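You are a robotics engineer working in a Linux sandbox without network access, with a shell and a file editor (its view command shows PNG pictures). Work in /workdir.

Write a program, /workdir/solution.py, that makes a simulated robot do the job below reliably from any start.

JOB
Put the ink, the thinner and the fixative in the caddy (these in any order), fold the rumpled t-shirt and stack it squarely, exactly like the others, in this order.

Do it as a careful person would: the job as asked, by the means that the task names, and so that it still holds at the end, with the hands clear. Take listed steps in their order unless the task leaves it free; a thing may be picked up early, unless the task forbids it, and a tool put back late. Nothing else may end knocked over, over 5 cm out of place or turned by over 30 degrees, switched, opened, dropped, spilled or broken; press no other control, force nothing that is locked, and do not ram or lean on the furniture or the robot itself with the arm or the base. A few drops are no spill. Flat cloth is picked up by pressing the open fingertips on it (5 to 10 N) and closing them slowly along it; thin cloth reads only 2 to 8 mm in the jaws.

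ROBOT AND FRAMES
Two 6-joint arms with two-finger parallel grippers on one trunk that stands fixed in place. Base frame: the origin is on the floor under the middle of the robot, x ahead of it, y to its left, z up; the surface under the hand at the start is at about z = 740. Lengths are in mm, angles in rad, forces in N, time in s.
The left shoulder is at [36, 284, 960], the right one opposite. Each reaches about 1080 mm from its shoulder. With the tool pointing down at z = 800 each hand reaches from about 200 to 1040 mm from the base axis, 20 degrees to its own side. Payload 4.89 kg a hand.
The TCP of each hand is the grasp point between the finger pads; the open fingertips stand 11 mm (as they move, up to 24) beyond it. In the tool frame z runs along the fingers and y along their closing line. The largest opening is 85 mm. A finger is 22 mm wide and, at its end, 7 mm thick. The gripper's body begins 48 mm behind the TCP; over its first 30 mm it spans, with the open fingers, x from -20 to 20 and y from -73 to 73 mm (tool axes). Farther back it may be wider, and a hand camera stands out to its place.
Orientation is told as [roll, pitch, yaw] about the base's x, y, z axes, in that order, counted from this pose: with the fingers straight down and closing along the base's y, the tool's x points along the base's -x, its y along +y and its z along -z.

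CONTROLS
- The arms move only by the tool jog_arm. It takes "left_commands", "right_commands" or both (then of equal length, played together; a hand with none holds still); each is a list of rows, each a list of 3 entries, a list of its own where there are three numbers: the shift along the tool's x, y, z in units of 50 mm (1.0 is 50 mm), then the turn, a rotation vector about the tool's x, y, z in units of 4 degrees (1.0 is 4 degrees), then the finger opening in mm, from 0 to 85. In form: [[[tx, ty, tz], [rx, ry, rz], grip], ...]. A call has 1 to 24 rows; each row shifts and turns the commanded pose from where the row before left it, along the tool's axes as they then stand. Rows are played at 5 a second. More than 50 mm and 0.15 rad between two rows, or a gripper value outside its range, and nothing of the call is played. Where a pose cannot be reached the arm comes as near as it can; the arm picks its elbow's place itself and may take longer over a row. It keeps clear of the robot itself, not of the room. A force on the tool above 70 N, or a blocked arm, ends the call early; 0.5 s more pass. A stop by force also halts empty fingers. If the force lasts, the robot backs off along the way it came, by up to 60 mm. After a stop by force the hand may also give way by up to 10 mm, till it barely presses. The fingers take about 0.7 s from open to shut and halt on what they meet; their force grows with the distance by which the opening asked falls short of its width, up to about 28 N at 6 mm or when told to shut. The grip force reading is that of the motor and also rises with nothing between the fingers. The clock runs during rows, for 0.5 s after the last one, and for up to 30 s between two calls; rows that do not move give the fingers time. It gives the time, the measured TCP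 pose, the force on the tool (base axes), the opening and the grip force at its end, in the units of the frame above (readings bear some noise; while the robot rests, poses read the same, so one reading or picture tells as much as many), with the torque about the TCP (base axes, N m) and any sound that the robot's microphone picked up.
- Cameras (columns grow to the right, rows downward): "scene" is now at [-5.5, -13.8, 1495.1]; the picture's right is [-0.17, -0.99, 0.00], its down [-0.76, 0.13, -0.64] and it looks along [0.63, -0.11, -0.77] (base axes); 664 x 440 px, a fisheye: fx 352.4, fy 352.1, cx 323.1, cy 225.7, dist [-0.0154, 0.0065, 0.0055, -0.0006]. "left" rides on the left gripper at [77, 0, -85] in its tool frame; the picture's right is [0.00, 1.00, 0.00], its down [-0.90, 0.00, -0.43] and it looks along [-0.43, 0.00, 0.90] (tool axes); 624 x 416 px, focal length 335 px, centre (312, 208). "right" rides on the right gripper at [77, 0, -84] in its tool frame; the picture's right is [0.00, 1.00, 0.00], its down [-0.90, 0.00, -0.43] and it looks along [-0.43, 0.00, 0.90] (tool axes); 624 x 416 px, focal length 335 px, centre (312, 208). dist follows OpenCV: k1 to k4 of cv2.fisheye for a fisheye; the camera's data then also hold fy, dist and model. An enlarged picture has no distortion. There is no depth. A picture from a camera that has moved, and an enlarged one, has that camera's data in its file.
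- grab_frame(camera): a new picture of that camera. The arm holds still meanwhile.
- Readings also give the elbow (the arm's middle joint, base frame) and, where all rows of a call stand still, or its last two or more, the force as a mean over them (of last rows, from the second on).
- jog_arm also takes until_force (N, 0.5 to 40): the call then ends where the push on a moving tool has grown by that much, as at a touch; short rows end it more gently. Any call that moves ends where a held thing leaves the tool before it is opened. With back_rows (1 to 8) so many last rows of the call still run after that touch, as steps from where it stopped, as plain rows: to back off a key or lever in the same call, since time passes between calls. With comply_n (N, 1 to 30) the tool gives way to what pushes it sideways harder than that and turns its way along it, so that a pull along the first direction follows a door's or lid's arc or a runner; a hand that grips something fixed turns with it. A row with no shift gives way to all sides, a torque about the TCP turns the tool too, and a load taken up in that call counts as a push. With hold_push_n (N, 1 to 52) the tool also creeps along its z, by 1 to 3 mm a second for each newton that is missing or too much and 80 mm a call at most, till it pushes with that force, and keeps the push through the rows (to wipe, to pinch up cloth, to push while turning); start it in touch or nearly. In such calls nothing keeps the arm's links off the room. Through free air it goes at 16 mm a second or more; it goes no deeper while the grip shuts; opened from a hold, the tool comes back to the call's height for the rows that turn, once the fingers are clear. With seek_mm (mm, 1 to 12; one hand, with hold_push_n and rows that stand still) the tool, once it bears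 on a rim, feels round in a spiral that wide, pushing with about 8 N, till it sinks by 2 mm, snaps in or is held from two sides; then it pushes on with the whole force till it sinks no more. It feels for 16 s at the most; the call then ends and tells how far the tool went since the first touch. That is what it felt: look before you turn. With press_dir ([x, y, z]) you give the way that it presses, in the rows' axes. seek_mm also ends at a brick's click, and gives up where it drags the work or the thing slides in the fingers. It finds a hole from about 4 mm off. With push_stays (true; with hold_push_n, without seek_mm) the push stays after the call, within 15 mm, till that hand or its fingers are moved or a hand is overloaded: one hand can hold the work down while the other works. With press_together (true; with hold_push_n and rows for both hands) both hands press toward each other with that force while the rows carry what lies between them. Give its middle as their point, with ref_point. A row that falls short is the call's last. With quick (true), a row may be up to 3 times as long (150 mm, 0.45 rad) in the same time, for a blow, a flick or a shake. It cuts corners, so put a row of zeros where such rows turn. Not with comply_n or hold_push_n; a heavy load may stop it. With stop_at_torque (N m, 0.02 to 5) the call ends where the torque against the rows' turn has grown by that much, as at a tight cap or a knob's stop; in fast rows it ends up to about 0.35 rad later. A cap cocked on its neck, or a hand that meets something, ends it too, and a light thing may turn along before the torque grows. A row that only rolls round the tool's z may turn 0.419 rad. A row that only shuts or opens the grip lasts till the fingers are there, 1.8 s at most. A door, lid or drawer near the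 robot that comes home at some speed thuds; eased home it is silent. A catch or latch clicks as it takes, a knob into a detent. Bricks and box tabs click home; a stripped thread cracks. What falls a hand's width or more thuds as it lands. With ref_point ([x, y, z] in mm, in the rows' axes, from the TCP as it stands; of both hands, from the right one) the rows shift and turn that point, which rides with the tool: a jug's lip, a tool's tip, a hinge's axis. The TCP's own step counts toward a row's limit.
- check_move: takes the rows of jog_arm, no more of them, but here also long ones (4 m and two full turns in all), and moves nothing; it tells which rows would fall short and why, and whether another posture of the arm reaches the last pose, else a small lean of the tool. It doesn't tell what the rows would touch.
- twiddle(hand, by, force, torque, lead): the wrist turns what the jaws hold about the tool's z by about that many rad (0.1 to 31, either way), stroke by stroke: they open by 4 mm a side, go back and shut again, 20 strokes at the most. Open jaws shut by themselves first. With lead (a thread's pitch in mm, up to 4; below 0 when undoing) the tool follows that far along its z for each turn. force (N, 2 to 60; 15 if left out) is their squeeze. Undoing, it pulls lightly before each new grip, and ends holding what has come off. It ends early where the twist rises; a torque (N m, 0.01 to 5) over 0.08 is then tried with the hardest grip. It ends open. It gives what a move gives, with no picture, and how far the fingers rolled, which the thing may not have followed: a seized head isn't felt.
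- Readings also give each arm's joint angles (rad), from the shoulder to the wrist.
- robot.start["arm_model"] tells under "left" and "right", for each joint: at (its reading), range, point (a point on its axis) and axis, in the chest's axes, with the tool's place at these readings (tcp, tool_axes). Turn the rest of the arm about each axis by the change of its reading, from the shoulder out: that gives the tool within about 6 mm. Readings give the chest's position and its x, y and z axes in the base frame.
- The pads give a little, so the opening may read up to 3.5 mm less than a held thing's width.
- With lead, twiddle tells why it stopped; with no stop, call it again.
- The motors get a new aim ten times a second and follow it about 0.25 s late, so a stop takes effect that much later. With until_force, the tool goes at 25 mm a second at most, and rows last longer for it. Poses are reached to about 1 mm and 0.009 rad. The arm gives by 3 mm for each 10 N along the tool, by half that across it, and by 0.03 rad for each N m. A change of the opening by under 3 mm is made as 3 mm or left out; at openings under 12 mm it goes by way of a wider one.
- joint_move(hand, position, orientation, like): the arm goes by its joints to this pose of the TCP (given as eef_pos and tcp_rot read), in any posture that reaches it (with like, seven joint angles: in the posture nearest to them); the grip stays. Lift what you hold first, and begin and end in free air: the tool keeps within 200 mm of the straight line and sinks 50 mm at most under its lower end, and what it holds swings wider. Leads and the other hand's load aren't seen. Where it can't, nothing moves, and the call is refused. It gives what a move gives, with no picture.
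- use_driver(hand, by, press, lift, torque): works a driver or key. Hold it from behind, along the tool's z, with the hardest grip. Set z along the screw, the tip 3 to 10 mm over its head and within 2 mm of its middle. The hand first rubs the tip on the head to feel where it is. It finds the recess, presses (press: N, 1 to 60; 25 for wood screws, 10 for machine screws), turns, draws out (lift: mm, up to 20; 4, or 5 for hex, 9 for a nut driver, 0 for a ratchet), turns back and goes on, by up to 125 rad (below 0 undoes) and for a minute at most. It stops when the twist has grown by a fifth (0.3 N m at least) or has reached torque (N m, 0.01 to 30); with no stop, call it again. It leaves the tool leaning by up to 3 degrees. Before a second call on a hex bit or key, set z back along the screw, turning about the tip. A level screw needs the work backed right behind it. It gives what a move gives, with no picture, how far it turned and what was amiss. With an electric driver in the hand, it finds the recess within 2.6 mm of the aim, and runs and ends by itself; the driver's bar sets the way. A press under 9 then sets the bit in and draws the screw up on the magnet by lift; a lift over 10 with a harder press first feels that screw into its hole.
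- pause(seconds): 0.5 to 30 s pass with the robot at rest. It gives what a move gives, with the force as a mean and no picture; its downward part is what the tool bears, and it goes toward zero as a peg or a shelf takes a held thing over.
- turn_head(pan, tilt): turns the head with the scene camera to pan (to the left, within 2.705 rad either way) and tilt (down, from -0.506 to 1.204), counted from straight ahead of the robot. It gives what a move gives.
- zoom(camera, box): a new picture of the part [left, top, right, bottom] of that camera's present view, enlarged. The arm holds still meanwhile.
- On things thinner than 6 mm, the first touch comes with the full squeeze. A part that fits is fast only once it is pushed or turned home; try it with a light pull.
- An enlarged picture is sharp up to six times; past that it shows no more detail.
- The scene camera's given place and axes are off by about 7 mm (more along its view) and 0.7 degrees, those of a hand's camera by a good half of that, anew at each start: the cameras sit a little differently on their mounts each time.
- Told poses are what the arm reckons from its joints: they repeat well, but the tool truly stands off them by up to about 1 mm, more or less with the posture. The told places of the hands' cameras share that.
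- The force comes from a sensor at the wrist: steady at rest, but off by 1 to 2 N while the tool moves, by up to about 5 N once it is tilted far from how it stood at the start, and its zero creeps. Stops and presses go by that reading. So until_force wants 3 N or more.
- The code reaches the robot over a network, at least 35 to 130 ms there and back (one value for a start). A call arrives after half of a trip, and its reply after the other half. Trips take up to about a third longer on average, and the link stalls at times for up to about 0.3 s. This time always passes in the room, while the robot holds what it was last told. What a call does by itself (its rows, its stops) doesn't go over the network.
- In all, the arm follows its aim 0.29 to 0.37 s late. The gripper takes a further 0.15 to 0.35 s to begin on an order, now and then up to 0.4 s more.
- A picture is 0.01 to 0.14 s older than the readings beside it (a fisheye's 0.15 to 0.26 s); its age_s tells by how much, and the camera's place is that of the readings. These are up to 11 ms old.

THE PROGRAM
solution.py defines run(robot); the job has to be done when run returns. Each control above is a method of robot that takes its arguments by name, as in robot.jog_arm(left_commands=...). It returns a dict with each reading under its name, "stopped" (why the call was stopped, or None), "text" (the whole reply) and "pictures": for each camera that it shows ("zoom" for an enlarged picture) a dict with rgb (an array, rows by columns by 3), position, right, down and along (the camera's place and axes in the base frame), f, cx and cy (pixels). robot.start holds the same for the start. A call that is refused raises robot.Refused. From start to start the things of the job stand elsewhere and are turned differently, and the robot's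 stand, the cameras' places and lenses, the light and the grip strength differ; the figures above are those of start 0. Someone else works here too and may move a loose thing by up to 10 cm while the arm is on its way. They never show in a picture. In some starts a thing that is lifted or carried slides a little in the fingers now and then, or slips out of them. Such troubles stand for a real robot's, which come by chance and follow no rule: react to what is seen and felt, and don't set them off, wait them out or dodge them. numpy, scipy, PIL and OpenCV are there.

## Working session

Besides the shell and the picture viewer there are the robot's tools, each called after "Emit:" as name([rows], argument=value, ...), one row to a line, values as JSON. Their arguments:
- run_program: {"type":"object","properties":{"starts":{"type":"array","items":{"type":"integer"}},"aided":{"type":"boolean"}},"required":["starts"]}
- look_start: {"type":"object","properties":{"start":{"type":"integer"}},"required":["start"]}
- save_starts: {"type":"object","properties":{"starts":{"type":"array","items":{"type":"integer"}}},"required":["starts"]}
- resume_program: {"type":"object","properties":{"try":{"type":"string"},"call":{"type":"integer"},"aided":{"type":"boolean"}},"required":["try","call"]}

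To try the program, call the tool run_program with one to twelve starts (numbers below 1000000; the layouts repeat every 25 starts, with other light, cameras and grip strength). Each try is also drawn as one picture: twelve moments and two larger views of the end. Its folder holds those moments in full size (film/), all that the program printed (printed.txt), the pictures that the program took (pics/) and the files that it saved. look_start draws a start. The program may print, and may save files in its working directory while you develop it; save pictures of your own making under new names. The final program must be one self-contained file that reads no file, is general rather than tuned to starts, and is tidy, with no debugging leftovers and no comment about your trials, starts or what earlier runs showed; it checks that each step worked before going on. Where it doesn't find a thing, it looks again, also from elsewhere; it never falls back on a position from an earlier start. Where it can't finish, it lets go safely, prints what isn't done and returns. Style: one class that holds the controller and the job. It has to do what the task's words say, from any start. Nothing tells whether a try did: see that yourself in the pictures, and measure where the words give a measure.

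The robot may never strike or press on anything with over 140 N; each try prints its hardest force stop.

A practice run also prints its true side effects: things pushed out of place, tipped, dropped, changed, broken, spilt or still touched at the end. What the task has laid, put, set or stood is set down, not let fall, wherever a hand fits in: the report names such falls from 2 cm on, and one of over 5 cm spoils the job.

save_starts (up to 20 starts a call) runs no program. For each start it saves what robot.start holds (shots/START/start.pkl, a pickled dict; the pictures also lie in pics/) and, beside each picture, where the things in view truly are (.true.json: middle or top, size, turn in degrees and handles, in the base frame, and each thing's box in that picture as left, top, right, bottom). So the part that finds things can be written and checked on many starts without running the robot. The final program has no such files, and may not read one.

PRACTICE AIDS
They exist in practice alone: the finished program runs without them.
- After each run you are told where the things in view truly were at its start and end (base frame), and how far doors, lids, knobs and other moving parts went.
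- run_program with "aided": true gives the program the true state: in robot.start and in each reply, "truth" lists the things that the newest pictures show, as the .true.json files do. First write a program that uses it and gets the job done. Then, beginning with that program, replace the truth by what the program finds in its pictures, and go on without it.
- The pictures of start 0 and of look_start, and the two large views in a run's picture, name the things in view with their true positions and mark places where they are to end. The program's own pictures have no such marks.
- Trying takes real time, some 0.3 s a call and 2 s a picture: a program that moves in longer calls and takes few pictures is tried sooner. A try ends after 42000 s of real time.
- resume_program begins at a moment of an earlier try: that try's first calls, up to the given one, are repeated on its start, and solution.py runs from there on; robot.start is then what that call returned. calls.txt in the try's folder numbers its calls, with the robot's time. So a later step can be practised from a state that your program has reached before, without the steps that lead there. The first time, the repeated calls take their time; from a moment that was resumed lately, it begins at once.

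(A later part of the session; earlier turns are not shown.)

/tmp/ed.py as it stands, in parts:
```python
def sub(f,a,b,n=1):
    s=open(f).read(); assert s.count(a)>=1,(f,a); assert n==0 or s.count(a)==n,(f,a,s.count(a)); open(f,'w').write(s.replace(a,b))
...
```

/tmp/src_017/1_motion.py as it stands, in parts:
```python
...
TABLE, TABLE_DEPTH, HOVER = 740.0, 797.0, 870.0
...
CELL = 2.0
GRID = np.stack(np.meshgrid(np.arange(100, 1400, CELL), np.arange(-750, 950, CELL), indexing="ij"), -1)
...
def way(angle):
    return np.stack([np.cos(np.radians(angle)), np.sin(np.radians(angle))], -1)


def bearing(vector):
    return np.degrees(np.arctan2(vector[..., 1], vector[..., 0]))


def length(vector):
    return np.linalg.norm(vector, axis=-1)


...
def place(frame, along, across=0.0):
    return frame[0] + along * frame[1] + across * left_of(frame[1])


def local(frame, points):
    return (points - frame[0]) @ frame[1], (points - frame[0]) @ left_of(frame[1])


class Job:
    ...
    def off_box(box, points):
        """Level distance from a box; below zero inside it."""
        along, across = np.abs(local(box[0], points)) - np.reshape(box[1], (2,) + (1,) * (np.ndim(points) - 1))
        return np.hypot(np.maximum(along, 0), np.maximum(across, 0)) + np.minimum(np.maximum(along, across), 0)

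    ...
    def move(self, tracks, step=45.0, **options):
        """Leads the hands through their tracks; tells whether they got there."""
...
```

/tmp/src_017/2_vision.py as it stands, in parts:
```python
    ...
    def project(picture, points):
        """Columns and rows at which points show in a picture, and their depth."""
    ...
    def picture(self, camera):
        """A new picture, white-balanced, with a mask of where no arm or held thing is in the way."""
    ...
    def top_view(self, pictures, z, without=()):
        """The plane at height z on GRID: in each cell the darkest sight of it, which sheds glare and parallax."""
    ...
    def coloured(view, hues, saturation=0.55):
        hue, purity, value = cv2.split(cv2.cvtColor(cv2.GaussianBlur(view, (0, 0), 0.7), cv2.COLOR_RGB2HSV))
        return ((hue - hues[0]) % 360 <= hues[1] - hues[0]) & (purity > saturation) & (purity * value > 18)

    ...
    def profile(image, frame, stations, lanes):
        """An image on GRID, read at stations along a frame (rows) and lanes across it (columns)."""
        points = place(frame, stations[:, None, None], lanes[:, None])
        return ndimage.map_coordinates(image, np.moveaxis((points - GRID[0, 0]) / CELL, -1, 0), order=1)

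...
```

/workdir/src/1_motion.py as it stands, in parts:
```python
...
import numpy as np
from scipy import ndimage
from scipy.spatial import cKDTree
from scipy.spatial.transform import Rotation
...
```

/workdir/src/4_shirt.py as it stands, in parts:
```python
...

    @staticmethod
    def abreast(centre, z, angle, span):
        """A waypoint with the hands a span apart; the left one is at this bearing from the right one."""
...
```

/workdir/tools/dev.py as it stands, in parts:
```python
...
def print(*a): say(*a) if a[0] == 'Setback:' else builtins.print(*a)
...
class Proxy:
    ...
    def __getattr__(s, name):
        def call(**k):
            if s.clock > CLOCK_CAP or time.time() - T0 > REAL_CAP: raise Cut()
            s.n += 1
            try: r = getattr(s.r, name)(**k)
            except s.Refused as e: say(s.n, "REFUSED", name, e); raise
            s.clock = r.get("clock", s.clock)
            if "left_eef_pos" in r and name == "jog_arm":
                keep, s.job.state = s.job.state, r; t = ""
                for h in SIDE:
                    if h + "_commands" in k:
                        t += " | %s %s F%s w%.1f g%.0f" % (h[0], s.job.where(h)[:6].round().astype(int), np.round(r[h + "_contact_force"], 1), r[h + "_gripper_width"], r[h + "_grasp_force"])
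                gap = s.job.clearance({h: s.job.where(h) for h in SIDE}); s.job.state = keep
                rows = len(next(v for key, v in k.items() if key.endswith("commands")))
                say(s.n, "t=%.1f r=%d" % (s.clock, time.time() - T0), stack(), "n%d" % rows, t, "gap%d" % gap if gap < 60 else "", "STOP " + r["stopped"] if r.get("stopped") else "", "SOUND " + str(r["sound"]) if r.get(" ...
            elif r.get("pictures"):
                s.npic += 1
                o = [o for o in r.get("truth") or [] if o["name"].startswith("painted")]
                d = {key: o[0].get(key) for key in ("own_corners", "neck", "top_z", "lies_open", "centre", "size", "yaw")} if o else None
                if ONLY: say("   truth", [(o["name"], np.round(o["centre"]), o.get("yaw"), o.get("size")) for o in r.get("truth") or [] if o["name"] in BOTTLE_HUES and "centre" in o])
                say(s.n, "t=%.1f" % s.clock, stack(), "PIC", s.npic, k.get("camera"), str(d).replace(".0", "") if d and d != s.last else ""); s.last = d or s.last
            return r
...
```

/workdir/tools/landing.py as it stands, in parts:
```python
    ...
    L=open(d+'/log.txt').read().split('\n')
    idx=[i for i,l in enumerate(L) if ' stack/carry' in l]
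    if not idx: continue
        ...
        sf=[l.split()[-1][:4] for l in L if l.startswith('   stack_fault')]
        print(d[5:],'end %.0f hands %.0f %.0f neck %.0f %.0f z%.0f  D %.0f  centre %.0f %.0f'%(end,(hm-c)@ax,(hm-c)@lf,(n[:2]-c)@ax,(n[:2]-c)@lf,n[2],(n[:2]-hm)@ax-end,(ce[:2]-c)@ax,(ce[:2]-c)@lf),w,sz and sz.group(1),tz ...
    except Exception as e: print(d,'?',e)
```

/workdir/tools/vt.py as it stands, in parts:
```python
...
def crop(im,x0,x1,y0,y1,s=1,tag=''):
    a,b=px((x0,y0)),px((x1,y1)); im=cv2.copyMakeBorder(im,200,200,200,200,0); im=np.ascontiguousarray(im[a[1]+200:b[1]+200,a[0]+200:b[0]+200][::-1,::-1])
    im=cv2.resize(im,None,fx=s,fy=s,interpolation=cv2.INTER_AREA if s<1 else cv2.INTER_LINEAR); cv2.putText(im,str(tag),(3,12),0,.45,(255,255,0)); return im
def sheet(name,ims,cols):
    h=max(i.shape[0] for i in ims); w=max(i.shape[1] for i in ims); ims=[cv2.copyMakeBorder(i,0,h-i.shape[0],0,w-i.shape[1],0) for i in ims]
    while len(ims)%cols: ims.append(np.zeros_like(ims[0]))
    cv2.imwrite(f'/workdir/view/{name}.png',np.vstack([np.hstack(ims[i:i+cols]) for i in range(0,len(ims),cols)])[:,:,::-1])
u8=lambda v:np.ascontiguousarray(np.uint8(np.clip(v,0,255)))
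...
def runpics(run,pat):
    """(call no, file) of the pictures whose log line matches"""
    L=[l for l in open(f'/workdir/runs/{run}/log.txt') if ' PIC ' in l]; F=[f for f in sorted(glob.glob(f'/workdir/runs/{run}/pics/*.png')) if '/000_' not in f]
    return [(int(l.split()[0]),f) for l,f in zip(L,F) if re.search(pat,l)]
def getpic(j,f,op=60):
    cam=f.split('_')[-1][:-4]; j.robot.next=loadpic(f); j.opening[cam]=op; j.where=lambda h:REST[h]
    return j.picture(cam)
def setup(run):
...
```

```bash
cd /workdir && cat tools/vt.py; ls runs/018_start210/pics | head -20; python3 -c "
from PIL import Image
print(Image.open('runs/018_start210/film/11_324s.png').size)"; cat runs/018_start210/pics/003_scene.json; grep -n "turn_head" runs/018_start210/calls.txt | tail -2; cat tools/simall.sh; cat tools/sim.py
```

```text
"""offline harness: builds Job from src and feeds it stored pictures"""
import sys,glob,json,time,numpy as np,cv2
sys.path.insert(0,'/workdir/tools'); from cam import load,loadpic
np.set_printoptions(suppress=True,precision=1,linewidth=200)
exec(''.join(open(f).read() for f in sorted(glob.glob('/workdir/src/[0-9]*.py'))))
class R:
    class Refused(Exception): pass
    def __init__(s,start): s.start=start; s.next=None
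    def grab_frame(s,camera): return {'pictures':{camera:s.next or s.start['pictures'][camera]}}
def truth(i):
    T=json.load(open(f'/workdir/shots/{i}/pics/000_scene.true.json'))['things']; d={}
    for o in sorted([o for o in T if 'centre' in o],key=lambda o:o['centre'][2]): d[o['name']]=o
    return d
def px(p): return (int((p[1]-GRID[0,0,1])/CELL),int((p[0]-GRID[0,0,0])/CELL))
def poly(im,P,c,closed=True): cv2.polylines(im,[np.int32([px(p) for p in P])],closed,c,1)
def boxpts(b): return [place(b[0],a*b[1][0],c*b[1][1]) for a,c in((1,1),(1,-1),(-1,-1),(-1,1))]
def crop(im,x0,x1,y0,y1,s=1,tag=''):
    a,b=px((x0,y0)),px((x1,y1)); im=cv2.copyMakeBorder(im,200,200,200,200,0); im=np.ascontiguousarray(im[a[1]+200:b[1]+200,a[0]+200:b[0]+200][::-1,::-1])
    im=cv2.resize(im,None,fx=s,fy=s,interpolation=cv2.INTER_AREA if s<1 else cv2.INTER_LINEAR); cv2.putText(im,str(tag),(3,12),0,.45,(255,255,0)); return im
def sheet(name,ims,cols):
    h=max(i.shape[0] for i in ims); w=max(i.shape[1] for i in ims); ims=[cv2.copyMakeBorder(i,0,h-i.shape[0],0,w-i.shape[1],0) for i in ims]
    while len(ims)%cols: ims.append(np.zeros_like(ims[0]))
    cv2.imwrite(f'/workdir/view/{name}.png',np.vstack([np.hstack(ims[i:i+cols]) for i in range(0,len(ims),cols)])[:,:,::-1])
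u8=lambda v:np.ascontiguousarray(np.uint8(np.clip(v,0,255)))
import re
def runpics(run,pat):
    """(call no, file) of the pictures whose log line matches"""
    L=[l for l in open(f'/workdir/runs/{run}/log.txt') if ' PIC ' in l]; F=[f for f in sorted(glob.glob(f'/workdir/runs/{run}/pics/*.png')) if '/000_' not in f]
    return [(int(l.split()[0]),f) for l,f in zip(L,F) if re.search(pat,l)]
def getpic(j,f,op=60):
    cam=f.split('_')[-1][:-4]; j.robot.next=loadpic(f); j.opening[cam]=op; j.where=lambda h:REST[h]
    return j.picture(cam)
def setup(run):
    st=int(run.split('start')[1]); j=Job(R(load(st%25))); p=[getpic(j,runpics(run,'overview')[0][1])]; pile=j.find_pile(p,TABLE+35)
    j.boxes['pile']=pile[0],pile[1]+8,TABLE+45; j.find_table(p); j.boxes.update(j.find_caddy(p)); j.table0=j.table
    L=looks(run,'pile')
    if L:
        P=[getpic(j,f) for f in L[0][1]]; j.pile=pile=j.find_pile(P,777); j.boxes['pile']=pile[0],pile[1]+8,TABLE+45; j.find_table(P)
    C=runpics(run,'measure_caddy')[-2:]; c=C and j.find_caddy([getpic(j,f) for n,f in C])
    if c: j.boxes.update(c)
    return j,truth(st%25)
def looks(run,what='cloth'):
    """[(call no, files)] of the hand-camera picture groups that find_cloth (or find_pile) got"""
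    F=[f for f in sorted(glob.glob(f'/workdir/runs/{run}/pics/*.png')) if '/000_' not in f]; k=0; cur=[]; out=[]; n=0
    for l in open(f'/workdir/runs/{run}/log.txt'):
        if ' PIC ' in l:
            if 'survey' in l: cur.append(F[k]); n=int(l.split()[0])
            else: cur=[]
            k+=1
        elif l.startswith('   '):
            if l.startswith('   '+what+' ') and cur: out.append((n,cur))
            cur=[]
    return out
000_left.json
000_left.png
000_right.json
000_right.png
000_scene.json
000_scene.png
003_scene.json
003_scene.png
005_right.json
005_right.png
008_right.json
008_right.png
023_scene.json
023_scene.png
025_right.json
025_right.png
028_left.json
028_left.png
044_scene.json
044_scene.png
(640, 400)
{"position": [-5.5, -4.0, 1493.6], "right": [-0.0489, -0.9988, 0.0], "down": [-0.7824, 0.0383, -0.6216], "along": [0.6208, -0.0304, -0.7834], "f": 352.4, "cx": 323.1, "cy": 225.7, "fy": 352.1, "dist": [-0.0154, 0.0065, 0.0055, -0.0006], "model": "fisheye", "age_s": 0.199}50:50 88.7 s turn_head
59:59 101.7 s turn_head
export OMP_NUM_THREADS=1 OPENBLAS_NUM_THREADS=1; cd /workdir
python3 tools/sim.py $(seq 0 12) > /tmp/simA.txt 2>&1 & python3 tools/sim.py $(seq 13 24) > /tmp/simB.txt 2>&1; wait; cat /tmp/simA.txt /tmp/simB.txt | sed 's/array//g' | cut -c1-260
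"""fake robot: python3 tools/sim.py [-v] STARTS   (toy renderer and toy cloth; checks rows, reach, gaps, code paths)"""
import os,sys
exec(open('/workdir/tools/vt.py').read()); os.chdir('/tmp')
G={}; exec(open('/workdir/exp/base.py').read(),G); ik,rpy,links,gap=G['ik'],G['rpy'],G['links'],G['gap']
V='-v' in sys.argv
HEAP=np.array([(78,-100),(122,-23),(95,40),(40,85),(-30,80),(-100,82),(-85,35),(-110,-10),(-60,-70),(10,-75)],float)
SLV=np.array([(15,222),(-50,195),(-45,160),(-290,152),(-290,-152),(-65,-160),(-45,-225),(15,-215)],float)
FLAT=np.vstack([SHIRT,(SHIRT*[1,-1])[::-1]])
def put(frame,P): return np.array([place(frame,a,b) for a,b in P])
def clip(P,a,b,keep):
    n=left_of(unit(b-a)); n=n*np.sign((keep-a)@n); out=[]
    for p,q in zip(P,np.roll(P,-1,0)):
        u,v=(p-a)@n,(q-a)@n
        if u>=0: out.append(p)
        if u*v<0: out.append(p+(q-p)*u/(u-v))
    return np.array(out)
class F:
    class Refused(Exception): pass
    def __init__(s,i):
        s.start=load(i); s.r={k:v for k,v in s.start.items() if k!='pictures'}; T=truth(i); s.n=0; s.head=(0,.9); s.pics=0; s.active=0
        p=T.get('folded white t-shirt') or dict(centre={6:[345,-70],14:[400,-170],16:[410,-240],22:[370,-60]}.get(i%25,[392,-210]),yaw=-90)
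        if i%25==12: p=dict(centre=[370,-160],yaw=-90)
        s.pile=(np.array(p['centre'][:2],float),way(p['yaw']+90)); s.cad=(np.array(T['caddy']['centre'][:2]),way(T['caddy']['yaw']))
        ax=way(-45. if i%25 in(2,21,23) else 0.); s.tab=(s.pile[0]-145*ax-150*left_of(ax),ax); s.bot={n:np.array(T[n]['centre'][:2]) for n in BOTTLE_HUES}
        o=T['painted t-shirt']; c=np.array(o['centre'][:2]); s.cloth=put((c,unit(np.array(o['neck'][:2])-c)),HEAP); s.st='heap'; s.held={}; s.top=0; s.worst=999; s.lean=0; s.room=999
    def tip(s,h): return np.array(s.r[h+'_eef_pos'])+24*rpy(s.r[h+'_tcp_rot'])[:,2]
    def turn_head(s,pan,tilt): s.head=(pan,tilt); return dict(s.r,stopped=None)
    def grab_frame(s,camera):
        s.pics+=1
        if camera=='scene':
            p,t=s.head; al=np.array([np.cos(p)*np.cos(t),np.sin(p)*np.cos(t),-np.sin(t)]); ri=np.array([np.sin(p),-np.cos(p),0]); P=dict(position=np.array([-5,-14,1495.]),right=ri,along=al,down=np.cross(al,ri),f=300,cx=332,cy=220); im=np.full((440,664,3),170,np.uint8)
        else:
            Rm=rpy(s.r[camera+'_tcp_rot']); P=dict(position=np.array(s.r[camera+'_eef_pos'])+Rm@[77,0,-85],right=Rm@[0,1,0],down=Rm@[-.902,0,-.432],along=Rm@[-.432,0,.902],f=335,cx=312,cy=208); im=np.full((416,624,3),170,np.uint8)
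        def draw(pts,zs,col):
            Q=np.array([[*q,z] for z in zs for q in pts]); c,r,d=Job.project(P,Q)
            if d.min()<20: return
            uv=np.int32(np.stack([c,r],1)*8); cv2.fillPoly(im,[cv2.convexHull(uv) if len(zs)>1 else uv],col,cv2.LINE_AA,3)
        rect=lambda f,a0,a1,b0,b1:put(f,[(a0,b0),(a1,b0),(a1,b1),(a0,b1)])
        for a in range(-200,800,100):
            for b in range(-200,1600,100): draw(rect(s.tab,a-3,a+(103 if a<700 else 100),b-3,b+103),[740],(110,110,110) if a>=0 and b>=0 else (90,90,90))
        for b in range(0,1400,100): draw(rect(s.tab,-3,3,b,b+100),[740],(170,120,70))
        for a in range(0,800,100): draw(rect(s.tab,a,a+100,-3,3),[740],(170,120,70))
        if s.cloth is not None: draw(s.cloth,[746],(210,210,210))
        draw(rect(s.pile,-107,107,-91,91),[760,778],(215,215,215)); t=np.arange(0,181,15.)
        draw(put(s.pile,way(t-90)*56-[11,0]),[778],(240,110,130)); draw(put(s.pile,way(t+90)*52-[11,0]),[778],(60,110,220))
        draw(rect(s.cad,-80,80,-37,37),[740,775],(20,80,120))
        for n,col in zip(BOTTLE_HUES,((200,25,85),(200,165,20),(20,65,190))):
            if n not in s.held.values(): draw(s.bot[n]+15*way(np.arange(0,360,20.)),[765,795],col); draw(s.bot[n]+9*way(np.arange(0,360,20.)),[795,814],(30,30,30))
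        return {'pictures':{camera:dict(P,rgb=im)}}
    def jog_arm(s,**k):
        r=s.r=dict(s.r,stopped=None); s.n+=1; H=[h for h in SIDE if h+'_commands' in k]; n=len(k[H[0]+'_commands']); assert 0<n<=24 and all(len(k[h+'_commands'])==n for h in H); bad=set(); t0=r['clock']
        if 'until_force' in k and len(H)==2:
            k=dict(k,**{h+'_commands':[[np.array(t)/8,np.array(w)/8,g] for t,w,g in k[h+'_commands'] for _ in range(8)] for h in H}); n*=8
        for i in range(n):
            for h in H:
                t,w,g=k[h+'_commands'][i]; assert np.linalg.norm(t)<=1 and np.linalg.norm(w)*np.radians(4)<=.15 and 0<=g<=85,(t,w,g)
                Rm=rpy(r[h+'_tcp_rot']); p=np.array(r[h+'_eef_pos'])+Rm@np.array(t)*50; Rm=Rm@Rotation.from_rotvec(np.array(w)*np.radians(4)).as_matrix(); q,sp=ik(h,p,Rm)
                jump=abs(q[6]-r[h+'_joint angles'][6])
                if (sp<3 or abs(q[6])>3.03 or jump>1 or q[3]>2.85 or not .25<q[5]<2.9) and h not in bad: bad.add(h); print('   !! call',s.n,h,'reach',p,round(sp),q,s.st)
                r[h+'_eef_pos']=p.round(1).tolist(); r[h+'_tcp_rot']=Rotation.from_matrix(Rm@DOWN).as_euler('xyz').round(3).tolist(); r[h+'_joint angles']=q.tolist()
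                tp=s.tip(h)
                if tp[2]<760: s.lean=max(s.lean,np.degrees(np.arccos(min(1,-Rm[2,2]))))
                if g==0 and h not in s.held and r[h+'_gripper_width']>0:
                    b=[m for m in s.bot if length(s.bot[m]-tp[:2])<9 and tp[2]<790]
                    if b: s.held[h]=b[0]
                    elif tp[2]<765 and cv2.pointPolygonTest(np.float32(s.cloth),tuple(tp[:2]),True)>3: s.held[h]='cloth'; s.__dict__.setdefault('p0',{})[h]=tp[:2]; s.top=0
                r[h+'_gripper_width']=g if g or h not in s.held else 3. if s.held[h]=='cloth' else 29.6
                if h in s.held: s.top=max(s.top,tp[2])
            r['clock']=round(r['clock']+(.2 if 'until_force' not in k else max(.2,np.linalg.norm(t)*2)),1)
            rel={h:s.held.pop(h) for h in H if h in s.held and k[h+'_commands'][i][2]>0}
            if rel: s.release(rel)
            gg=gap(*[links(h,r[h+'_eef_pos'],rpy(r[h+'_tcp_rot'])) for h in SIDE])
            if gg<s.worst:
                import inspect; s.worst=gg; s.at=('/'.join(f.function for f in inspect.stack(0)[2:7][::-1]),i,n,[s.tip(h).round() for h in SIDE])
            if 'until_force' in k and len(s.held)==2 and length(s.tip('left')-s.tip('right'))>(440 if s.st=='heap' else 310): r['stopped']='touch'; break
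        r['clock']=round(r['clock']+.6+(1 if not any(np.any(x[0]) for h in H for x in k[h+'_commands']) else 0),1)
        if 'cloth' in s.held.values(): s.active+=r['clock']-t0
        return r
    def release(s,rel):
        e={h:s.tip(h)[:2] for h in rel}
        for h,m in rel.items():
            if m!='cloth': s.bot[m]=e[h]; return
        if V: print('   release',s.st,e,round(s.top),s.r['clock'])
        if len(e)==1 and s.st in('flat','folding'):
            h=next(iter(e)); m=(e[h]+s.p0[h])/2; ax=s.lay2[1]; s.ones=getattr(s,'ones',0)+1; a,b=local(s.lay2,m); sg=np.sign(b)
            P=np.vstack([np.linspace(p,q,12)[:-1] for p,q in zip(s.cloth,np.roll(s.cloth,-1,0))]) if len(s.cloth)<200 else s.cloth
            A,B=local(s.lay2,P); lim=abs(b)-9+0.3*np.maximum(np.abs(A-a)-60,0) if a>-150 else abs(b)-5+0*A; s.cloth=place(s.lay2,A[:,None],(sg*np.minimum(sg*B,lim))[:,None]); s.st='folding'; return
        if len(e)==1:
            h=next(iter(e)); i=np.argmin(length(s.cloth-s.p0[h])); s.cloth[i]+=e[h]-s.p0[h]; return
        f=((e['left']+e['right'])/2,-left_of(unit(e['left']-e['right'])))
        if s.st=='heap': s.st,s.cloth='sleeves',put(f,SLV); s.lay1=f
        elif s.st=='sleeves': s.st,s.cloth='flat',put(f,FLAT-[428,0]); s.collar=place(f,-410); s.lay2=f
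        elif s.top>950: s.st,s.cloth='done',None; s.end=np.array(local(s.pile,f[0])),wrap(bearing(f[1])-bearing(s.pile[1]))
        else: s.cloth=clip(s.cloth,*[(e[h]+s.p0[h])/2+10*unit(e[h]-s.p0[h]) for h in SIDE],s.collar); s.st='folding'
class J(Job):
    def pull_taut(s,stage):
        if V:
            goal=s.abreast(np.array(stage[:2]),stage[2],stage[3],540); B=[s.body(h,s.fit(h,np.append(goal[h],s.where(h)[3:]))) for h in SIDE]
            print('   taut',np.round(stage),[s.where(h).round() for h in SIDE],s.gap(*B),[s.wall_room(b) for b in B])
        return super().pull_taut(stage)
    def collar_lane(s,frame):
        return local(frame,place(s.robot.lay2,-428))[1]
    def demand(s,e,l,c):
        if V: print('   demand',c,np.abs(e).max())
        return super().demand(e,l,c)
    def survey(s,*a,**k):
        r=super().survey(*a,**k)
        if V: print('   survey',a,[p['position'] for p in r])
        return r
    def best_tracks(s,options,*A):
        try: t=super().best_tracks(options,*A)
        except RuntimeError:
            for o in options[:1+2*V]:
                B={h:[s.body(h,s.fit(h,p)) for p in o[h]] for h in o}; print('    gaps',[round(s.gap(a,b)) for a,b in zip(*B.values())] if len(o)==2 else '',[[round(s.headroom(b)) for b in B[h]] for h in o])
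            if V: print(np.hstack([[s.fit(h,p)[:6] for p in options[0][h]] for h in o]).round())
            raise
        pass; B={h:[s.body(h,s.fit(h,p)) for p in t[h]] for h in t}
        room=min([s.headroom(b) for h in t for b in B[h]]+([s.gap(a,b) for a,b in zip(*B.values())] if len(t)==2 else [])); un=[round(max(abs(s.fit(h,p)[5]-p[5]) for p in t[h])) for h in t]
        if V or room<15 or max(un)>20: print('   plan',s.robot.st,'room',round(room),'unwound',un,{h:t[h][0].round() for h in t} if V else '')
        return t
    def recover(s,e):
        import traceback; print('   ',e,[f.name for f in traceback.extract_tb(e.__traceback__)],s.robot.st); s.fails=getattr(s,'fails',0)+1
        if s.fails>0: raise TimeoutError()
        super().recover(e)
for i in [int(a) for a in sys.argv[1:] if a!='-v']:
    f=F(i); t0=time.process_time(); J(f).run(); g=lambda n:getattr(f,n,None)
    print(i,f.st,'ones',g('ones'),'calls',f.n,'pics',f.pics,'clock',f.r['clock'],'held',round(f.active),'gap',round(f.worst),'lean',round(f.lean),'cpu',round(time.process_time()-t0),'lay1',g('lay1') and (f.lay1[0].round(),round(bearing(f.lay1[1]))),'lay2',g('lay2') and (f.lay2[0].round(),round(bearing(f.lay2[1]))),'bot',[np.round(local(f.cad,b)[0]).item() for b in f.bot.values()],g('end') and f.end[0],flush=True)
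    if f.worst<20: print('      worst',f.at)
```

```bash
cd /workdir && cat > tools/sun.py <<'E'
"""print offset (last overview against the first) beside the true neck"""
import sys,ast; exec(open('/workdir/tools/vt.py').read())
ims=[]
def patch(j,f,z,fr):
    v,seen=j.top_view([getpic(j,f)],z); st,ln=np.arange(-110,141,1.),np.arange(-130,131,1.)
    rgb=np.dstack([j.profile(v[...,k],fr,st,ln) for k in range(3)])
    red=j.profile(np.float32(j.coloured(v,(320,425),0.3)),fr,st,ln)
    return rgb,red
for run in ['014_start%d'%s for s in (100,101,105,106,107,110,111,113,122)]+['016_start%d'%s for s in (150,155,157,161,168,172)]+['018_start208']:
    j,T=setup(run); O=runpics(run,'overview'); L=open(f'/workdir/runs/{run}/log.txt').read().split('\n')
    last=max(int(l.split()[0]) for l in L if ' stack/carry' in l)
    if O[-1][0]<last: print(run,'no last'); continue
    tr=[ast.literal_eval(l[l.index('{'):]) for l in L if 'own_corners' in l][-1]; fr=j.pile[0]
    a,R0=patch(j,[f for n,f in O if n<last][-1],781,fr); b,R1=patch(j,O[-1][1],805,fr)
    m=cv2.matchTemplate(np.float32(R1[70:220,20:241]-.5),np.float32(R0[110:180,60:201]-.5),cv2.TM_CCORR); u,v=np.unravel_index(m.argmax(),m.shape)
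    nk=local(fr,np.array(tr['neck'][:2],float))
    print(run,'sun',u-40,v-40,'neck %.0f %.0f'%nk,'ref centroid',np.round(np.array(ndimage.center_of_mass(R0))-[110,130]),'top',np.nonzero(R0.max(1)>.5)[0].max()-110,'area',int(R0.sum()),int(R1.sum()))
    for im,r in ((a,R0),(b,R1)):
        im=u8(im); cv2.drawContours(im,cv2.findContours(np.uint8(r>.5),cv2.RETR_LIST,cv2.CHAIN_APPROX_NONE)[0],-1,(0,255,0)); im=np.ascontiguousarray(im[::-1,::-1]); cv2.putText(im,run[-3:],(3,12),0,.45,(255,255,0)); ims.append(im)
sheet('sun',ims,6)
E
python3 tools/sun.py
```

```text
014_start100 sun 24 -10 neck 115 1 ref centroid [-10.   2.] top 24 area 5708 5216
014_start101 sun 17 6 neck 111 3 ref centroid [ 5. -1.] top 42 area 6307 5979
014_start105 sun 18 -26 neck 109 -51 ref centroid [ 5. -4.] top 39 area 5820 6188
014_start106 sun 25 0 neck 109 11 ref centroid [-0.  8.] top 36 area 6216 5892
014_start107 sun 25 0 neck 114 10 ref centroid [2. 9.] top 37 area 5912 5596
014_start110 sun 24 -9 neck 112 -7 ref centroid [-2.  6.] top 33 area 5876 5344
014_start111 sun 8 -13 neck 96 1 ref centroid [10.  6.] top 45 area 5784 6144
014_start113 sun 35 -6 neck 124 -11 ref centroid [11.  5.] top 47 area 5932 5800
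014_start122 sun 38 8 neck 124 3 ref centroid [23. -1.] top 59 area 6283 6240
016_start150 sun -4 -33 neck 80 -6 ref centroid [22. 10.] top 59 area 5948 4508
016_start155 sun 5 -15 neck 88 11 ref centroid [-3.  7.] top 32 area 5700 5452
016_start157 sun 9 -2 neck 94 8 ref centroid [4. 4.] top 39 area 5784 5604
016_start161 sun 9 -12 neck 94 -4 ref centroid [ 3. -3.] top 39 area 6176 6140
016_start168 sun 16 0 neck 100 1 ref centroid [ 5. -7.] top 41 area 5976 5564
016_start172 sun -11 11 neck 86 14 ref centroid [-8. 16.] top 27 area 5880 5360
018_start208 sun 23 3 neck 109 -8 ref centroid [12. -6.] top 47 area 5668 5976
```

View /workdir/view/sun.png

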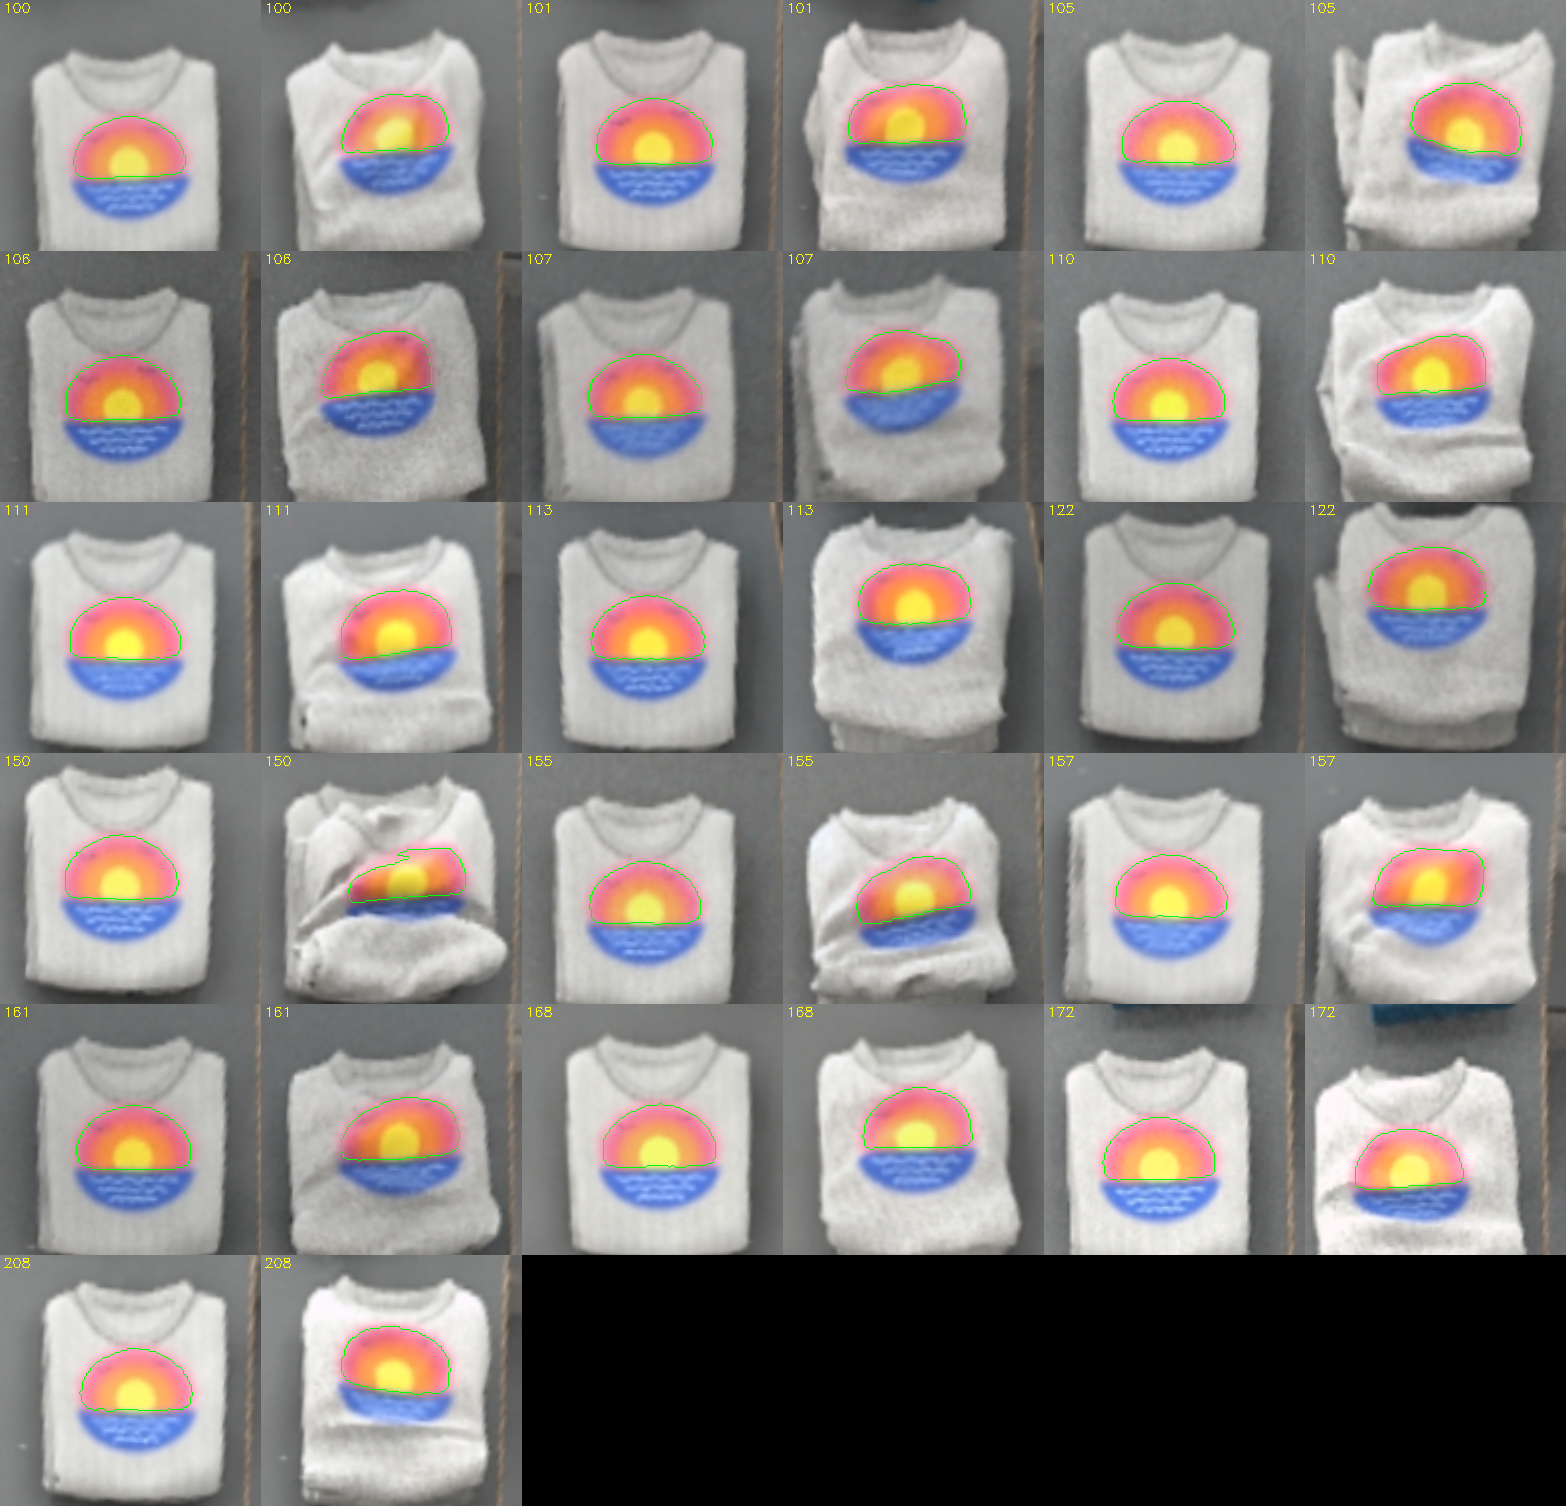

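```bash
cd /workdir && python3 - <<'E'
from PIL import Image
o=Image.new('RGB',(1280,1200))
for i,s in enumerate((210,215)):
    o.paste(Image.open(f'runs/018_start{s}/film/'+sorted(__import__('os').listdir(f'runs/018_start{s}/film'))[-1]),(640*i,0))
    im=Image.open(f'runs/018_start{s}/film.png').crop((0,600,640,1000)).crop((240,170,400,370)).resize((640,800),Image.BICUBIC); o.paste(im,(640*i,400))
o.save('view/held.png')
E
```

```text
(no output)
```

View /workdir/view/held.png

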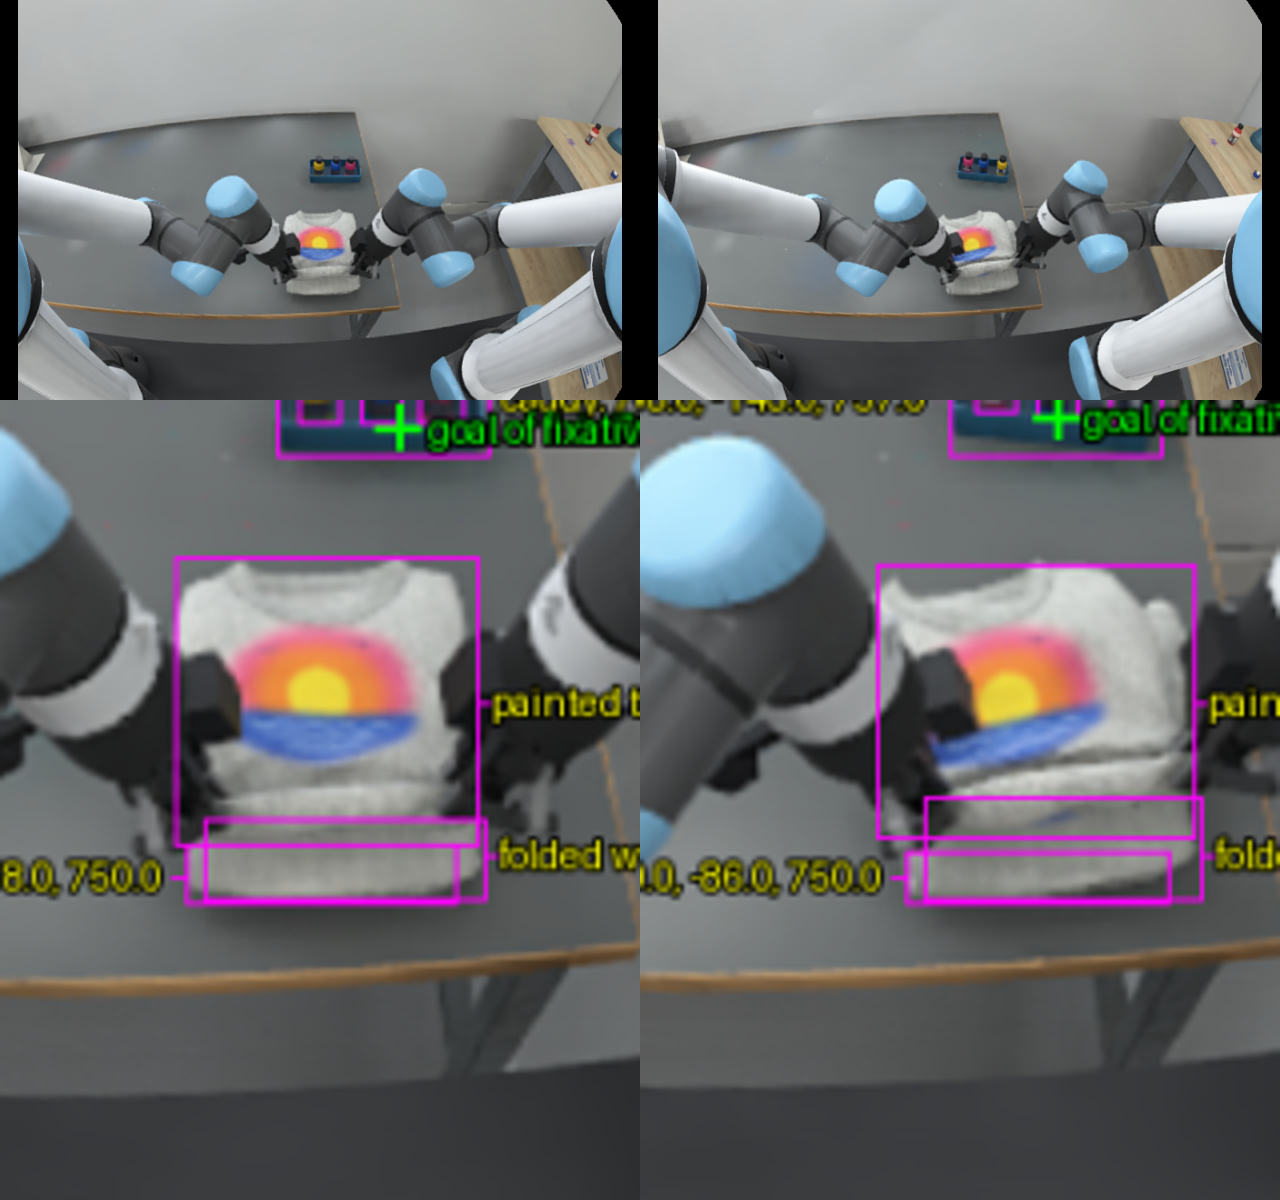

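```bash
cd /workdir && cat /tmp/ed.py; rm -rf /tmp/src_018; cp -r src /tmp/src_018; cat > /tmp/e1.py <<'E'
exec(open('/tmp/ed.py').read())
sub(M,"from scipy import ndimage\n","from scipy import ndimage, optimize\n")
sub(V,'''    @staticmethod
    def profile(image, frame, stations, lanes):''','''    def collar_offset(self, before, now):
        """How far the collar of a shirt on the pile lies beyond and to the left of the collar under it.

        The prints of both are matched in two pictures from the head; the hands may hide part of the upper one.
        """
        def tints(view):
            return view / (view.sum(-1, keepdims=True) + 40)

        def misfit(move):
            moved = place((place(pile, *move[:2]), way(bearing(pile[1]) + move[2])), 0), way(bearing(pile[1]) + move[2])
            cells = (place(pile, *np.reshape(local(moved, GRID[shown]), (2, -1, 1))) - GRID[0, 0]) / CELL
            return length(cv2.remap(under, *np.float32(cells.T[::-1, None]), cv2.INTER_LINEAR) - tints(view[shown])).mean()

        pile = self.pile[0]
        under = tints(self.top_view([before], TABLE + 41)[0])
        view = self.top_view([dict(now, free=np.ones_like(now["free"]))], TABLE + 65)[0]
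        shown = self.coloured(view, (215, 425), 0.35) & (view.max(2) > 70) & (self.off_box(self.boxes["pile"], GRID) < 0)
        if shown.sum() * CELL ** 2 < 2000:
            raise RuntimeError("the t-shirt's print doesn't show on the pile")
        along, across, turn = optimize.minimize(misfit, (15, 0, 0), method="Powell").x
        return along - 15, across + 100 * np.sin(np.radians(turn))

    @staticmethod
    def profile(image, frame, stations, lanes):''')
E
python3 /tmp/e1.py
cat > tools/sun.py <<'E'
"""collar_offset (last overview against the first) beside the true neck"""
import sys,ast; exec(open('/workdir/tools/vt.py').read())
for run in ['014_start%d'%s for s in (100,101,105,106,107,110,111,113,122)]+['016_start%d'%s for s in (150,155,157,161,168,172)]+['018_start%d'%s for s in (208,203,205,212,219,221,210,215)]:
    j,T=setup(run); O=runpics(run,'overview'); L=open(f'/workdir/runs/{run}/log.txt').read().split('\n')
    last=max(int(l.split()[0]) for l in L if ' stack/carry' in l); fr=j.pile[0]
    tr=[ast.literal_eval(l[l.index('{'):]) for l in L if 'own_corners' in l][-1]; a=getpic(j,[f for n,f in O if n<last][-1])
    if O[-1][0]<last:
        im=cv2.imread(sorted(glob.glob(f'/workdir/runs/{run}/film/*.png'))[-1])[:,18:622,::-1]; j.robot.next=dict(j.robot.next,rgb=cv2.resize(im,(664,440))); b=j.picture('scene'); tr={'neck':{'210':[517,-65],'215':[501,-59]}[run[-3:]]}
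    else: b=getpic(j,O[-1][1])
    nk=np.array(local(fr,np.array(tr['neck'][:2],float)))-[103,0]; t=time.process_time(); r=np.array(j.collar_offset(a,b)); t=time.process_time()-t
    # with the left 45 % hidden
    c,rw,_=j.project(b,[[*place(fr,0,r[1]/2+8),805]]); h=dict(b,rgb=b['rgb'].copy()); h['rgb'][:,:int(c[0])]=30
    print(run,'true',nk.round(),'seen',r.round(),'half hidden',np.round(j.collar_offset(a,h)),'%.2f s'%t)
E
python3 tools/sun.py
```

```text
def sub(f,a,b,n=1):
    s=open(f).read(); assert s.count(a)>=1,(f,a); assert n==0 or s.count(a)==n,(f,a,s.count(a)); open(f,'w').write(s.replace(a,b))
def cut(f,a,b,new):
    s=open(f).read(); i=s.index(a); k=s.index(b,i); open(f,'w').write(s[:i]+new+s[k:])
M,V,B,S=['/workdir/src/%s.py'%n for n in ('1_motion','2_vision','3_bottles','4_shirt')]
014_start100 true [12.  1.] seen [11.  2.] half hidden [12. -0.] 0.52 s
014_start101 true [8. 3.] seen [ 6. 11.] half hidden [8. 4.] 0.35 s
014_start105 true [  6. -51.] seen [  1. -46.] half hidden [ -0. -43.] 0.46 s
014_start106 true [ 6. 11.] seen [12. 15.] half hidden [13.  9.] 0.40 s
014_start107 true [11. 10.] seen [14. 14.] half hidden [14. 17.] 0.50 s
014_start110 true [ 9. -7.] seen [14.  4.] half hidden [15. -1.] 0.54 s
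014_start111 true [-7.  1.] seen [-7.  6.] half hidden [-6. -4.] 0.47 s
014_start113 true [ 21. -11.] seen [22. -1.] half hidden [22. -2.] 0.72 s
014_start122 true [21.  3.] seen [25. 10.] half hidden [26.  4.] 0.59 s
016_start150 true [-23.  -6.] seen [-13. -18.] half hidden [-12. -25.] 0.39 s
016_start155 true [-15.  11.] seen [-5. 16.] half hidden [-4. 10.] 0.42 s
016_start157 true [-9.  8.] seen [-3.  9.] half hidden [-0. -4.] 0.38 s
016_start161 true [-9. -4.] seen [-4.  2.] half hidden [-3. -1.] 0.51 s
016_start168 true [-3.  1.] seen [2. 5.] half hidden [2. 5.] 0.45 s
016_start172 true [-17.  14.] seen [-22.  15.] half hidden [-22.  18.] 0.59 s
018_start208 true [ 6. -8.] seen [  6. -10.] half hidden [ 5. -8.] 0.45 s
018_start203 true [-11.   8.] seen [-3.  4.] half hidden [ -1. -13.] 0.49 s
018_start205 true [-17.   0.] seen [-0. -5.] half hidden [-0.  2.] 0.43 s
018_start212 true [-11.   4.] seen [-13.   2.] half hidden [-12.   1.] 0.59 s
018_start219 true [-9. 14.] seen [ 2. 11.] half hidden [ 4. -3.] 0.58 s
018_start221 true [-24.  -4.] seen [-19.  12.] half hidden [-30.  43.] 0.52 s
018_start210 true [16. -8.] seen [ 8. -8.] half hidden [  8. -10.] 0.56 s
018_start215 true [ 1. 27.] seen [ 7. 19.] half hidden [ 7. 15.] 0.67 s
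```

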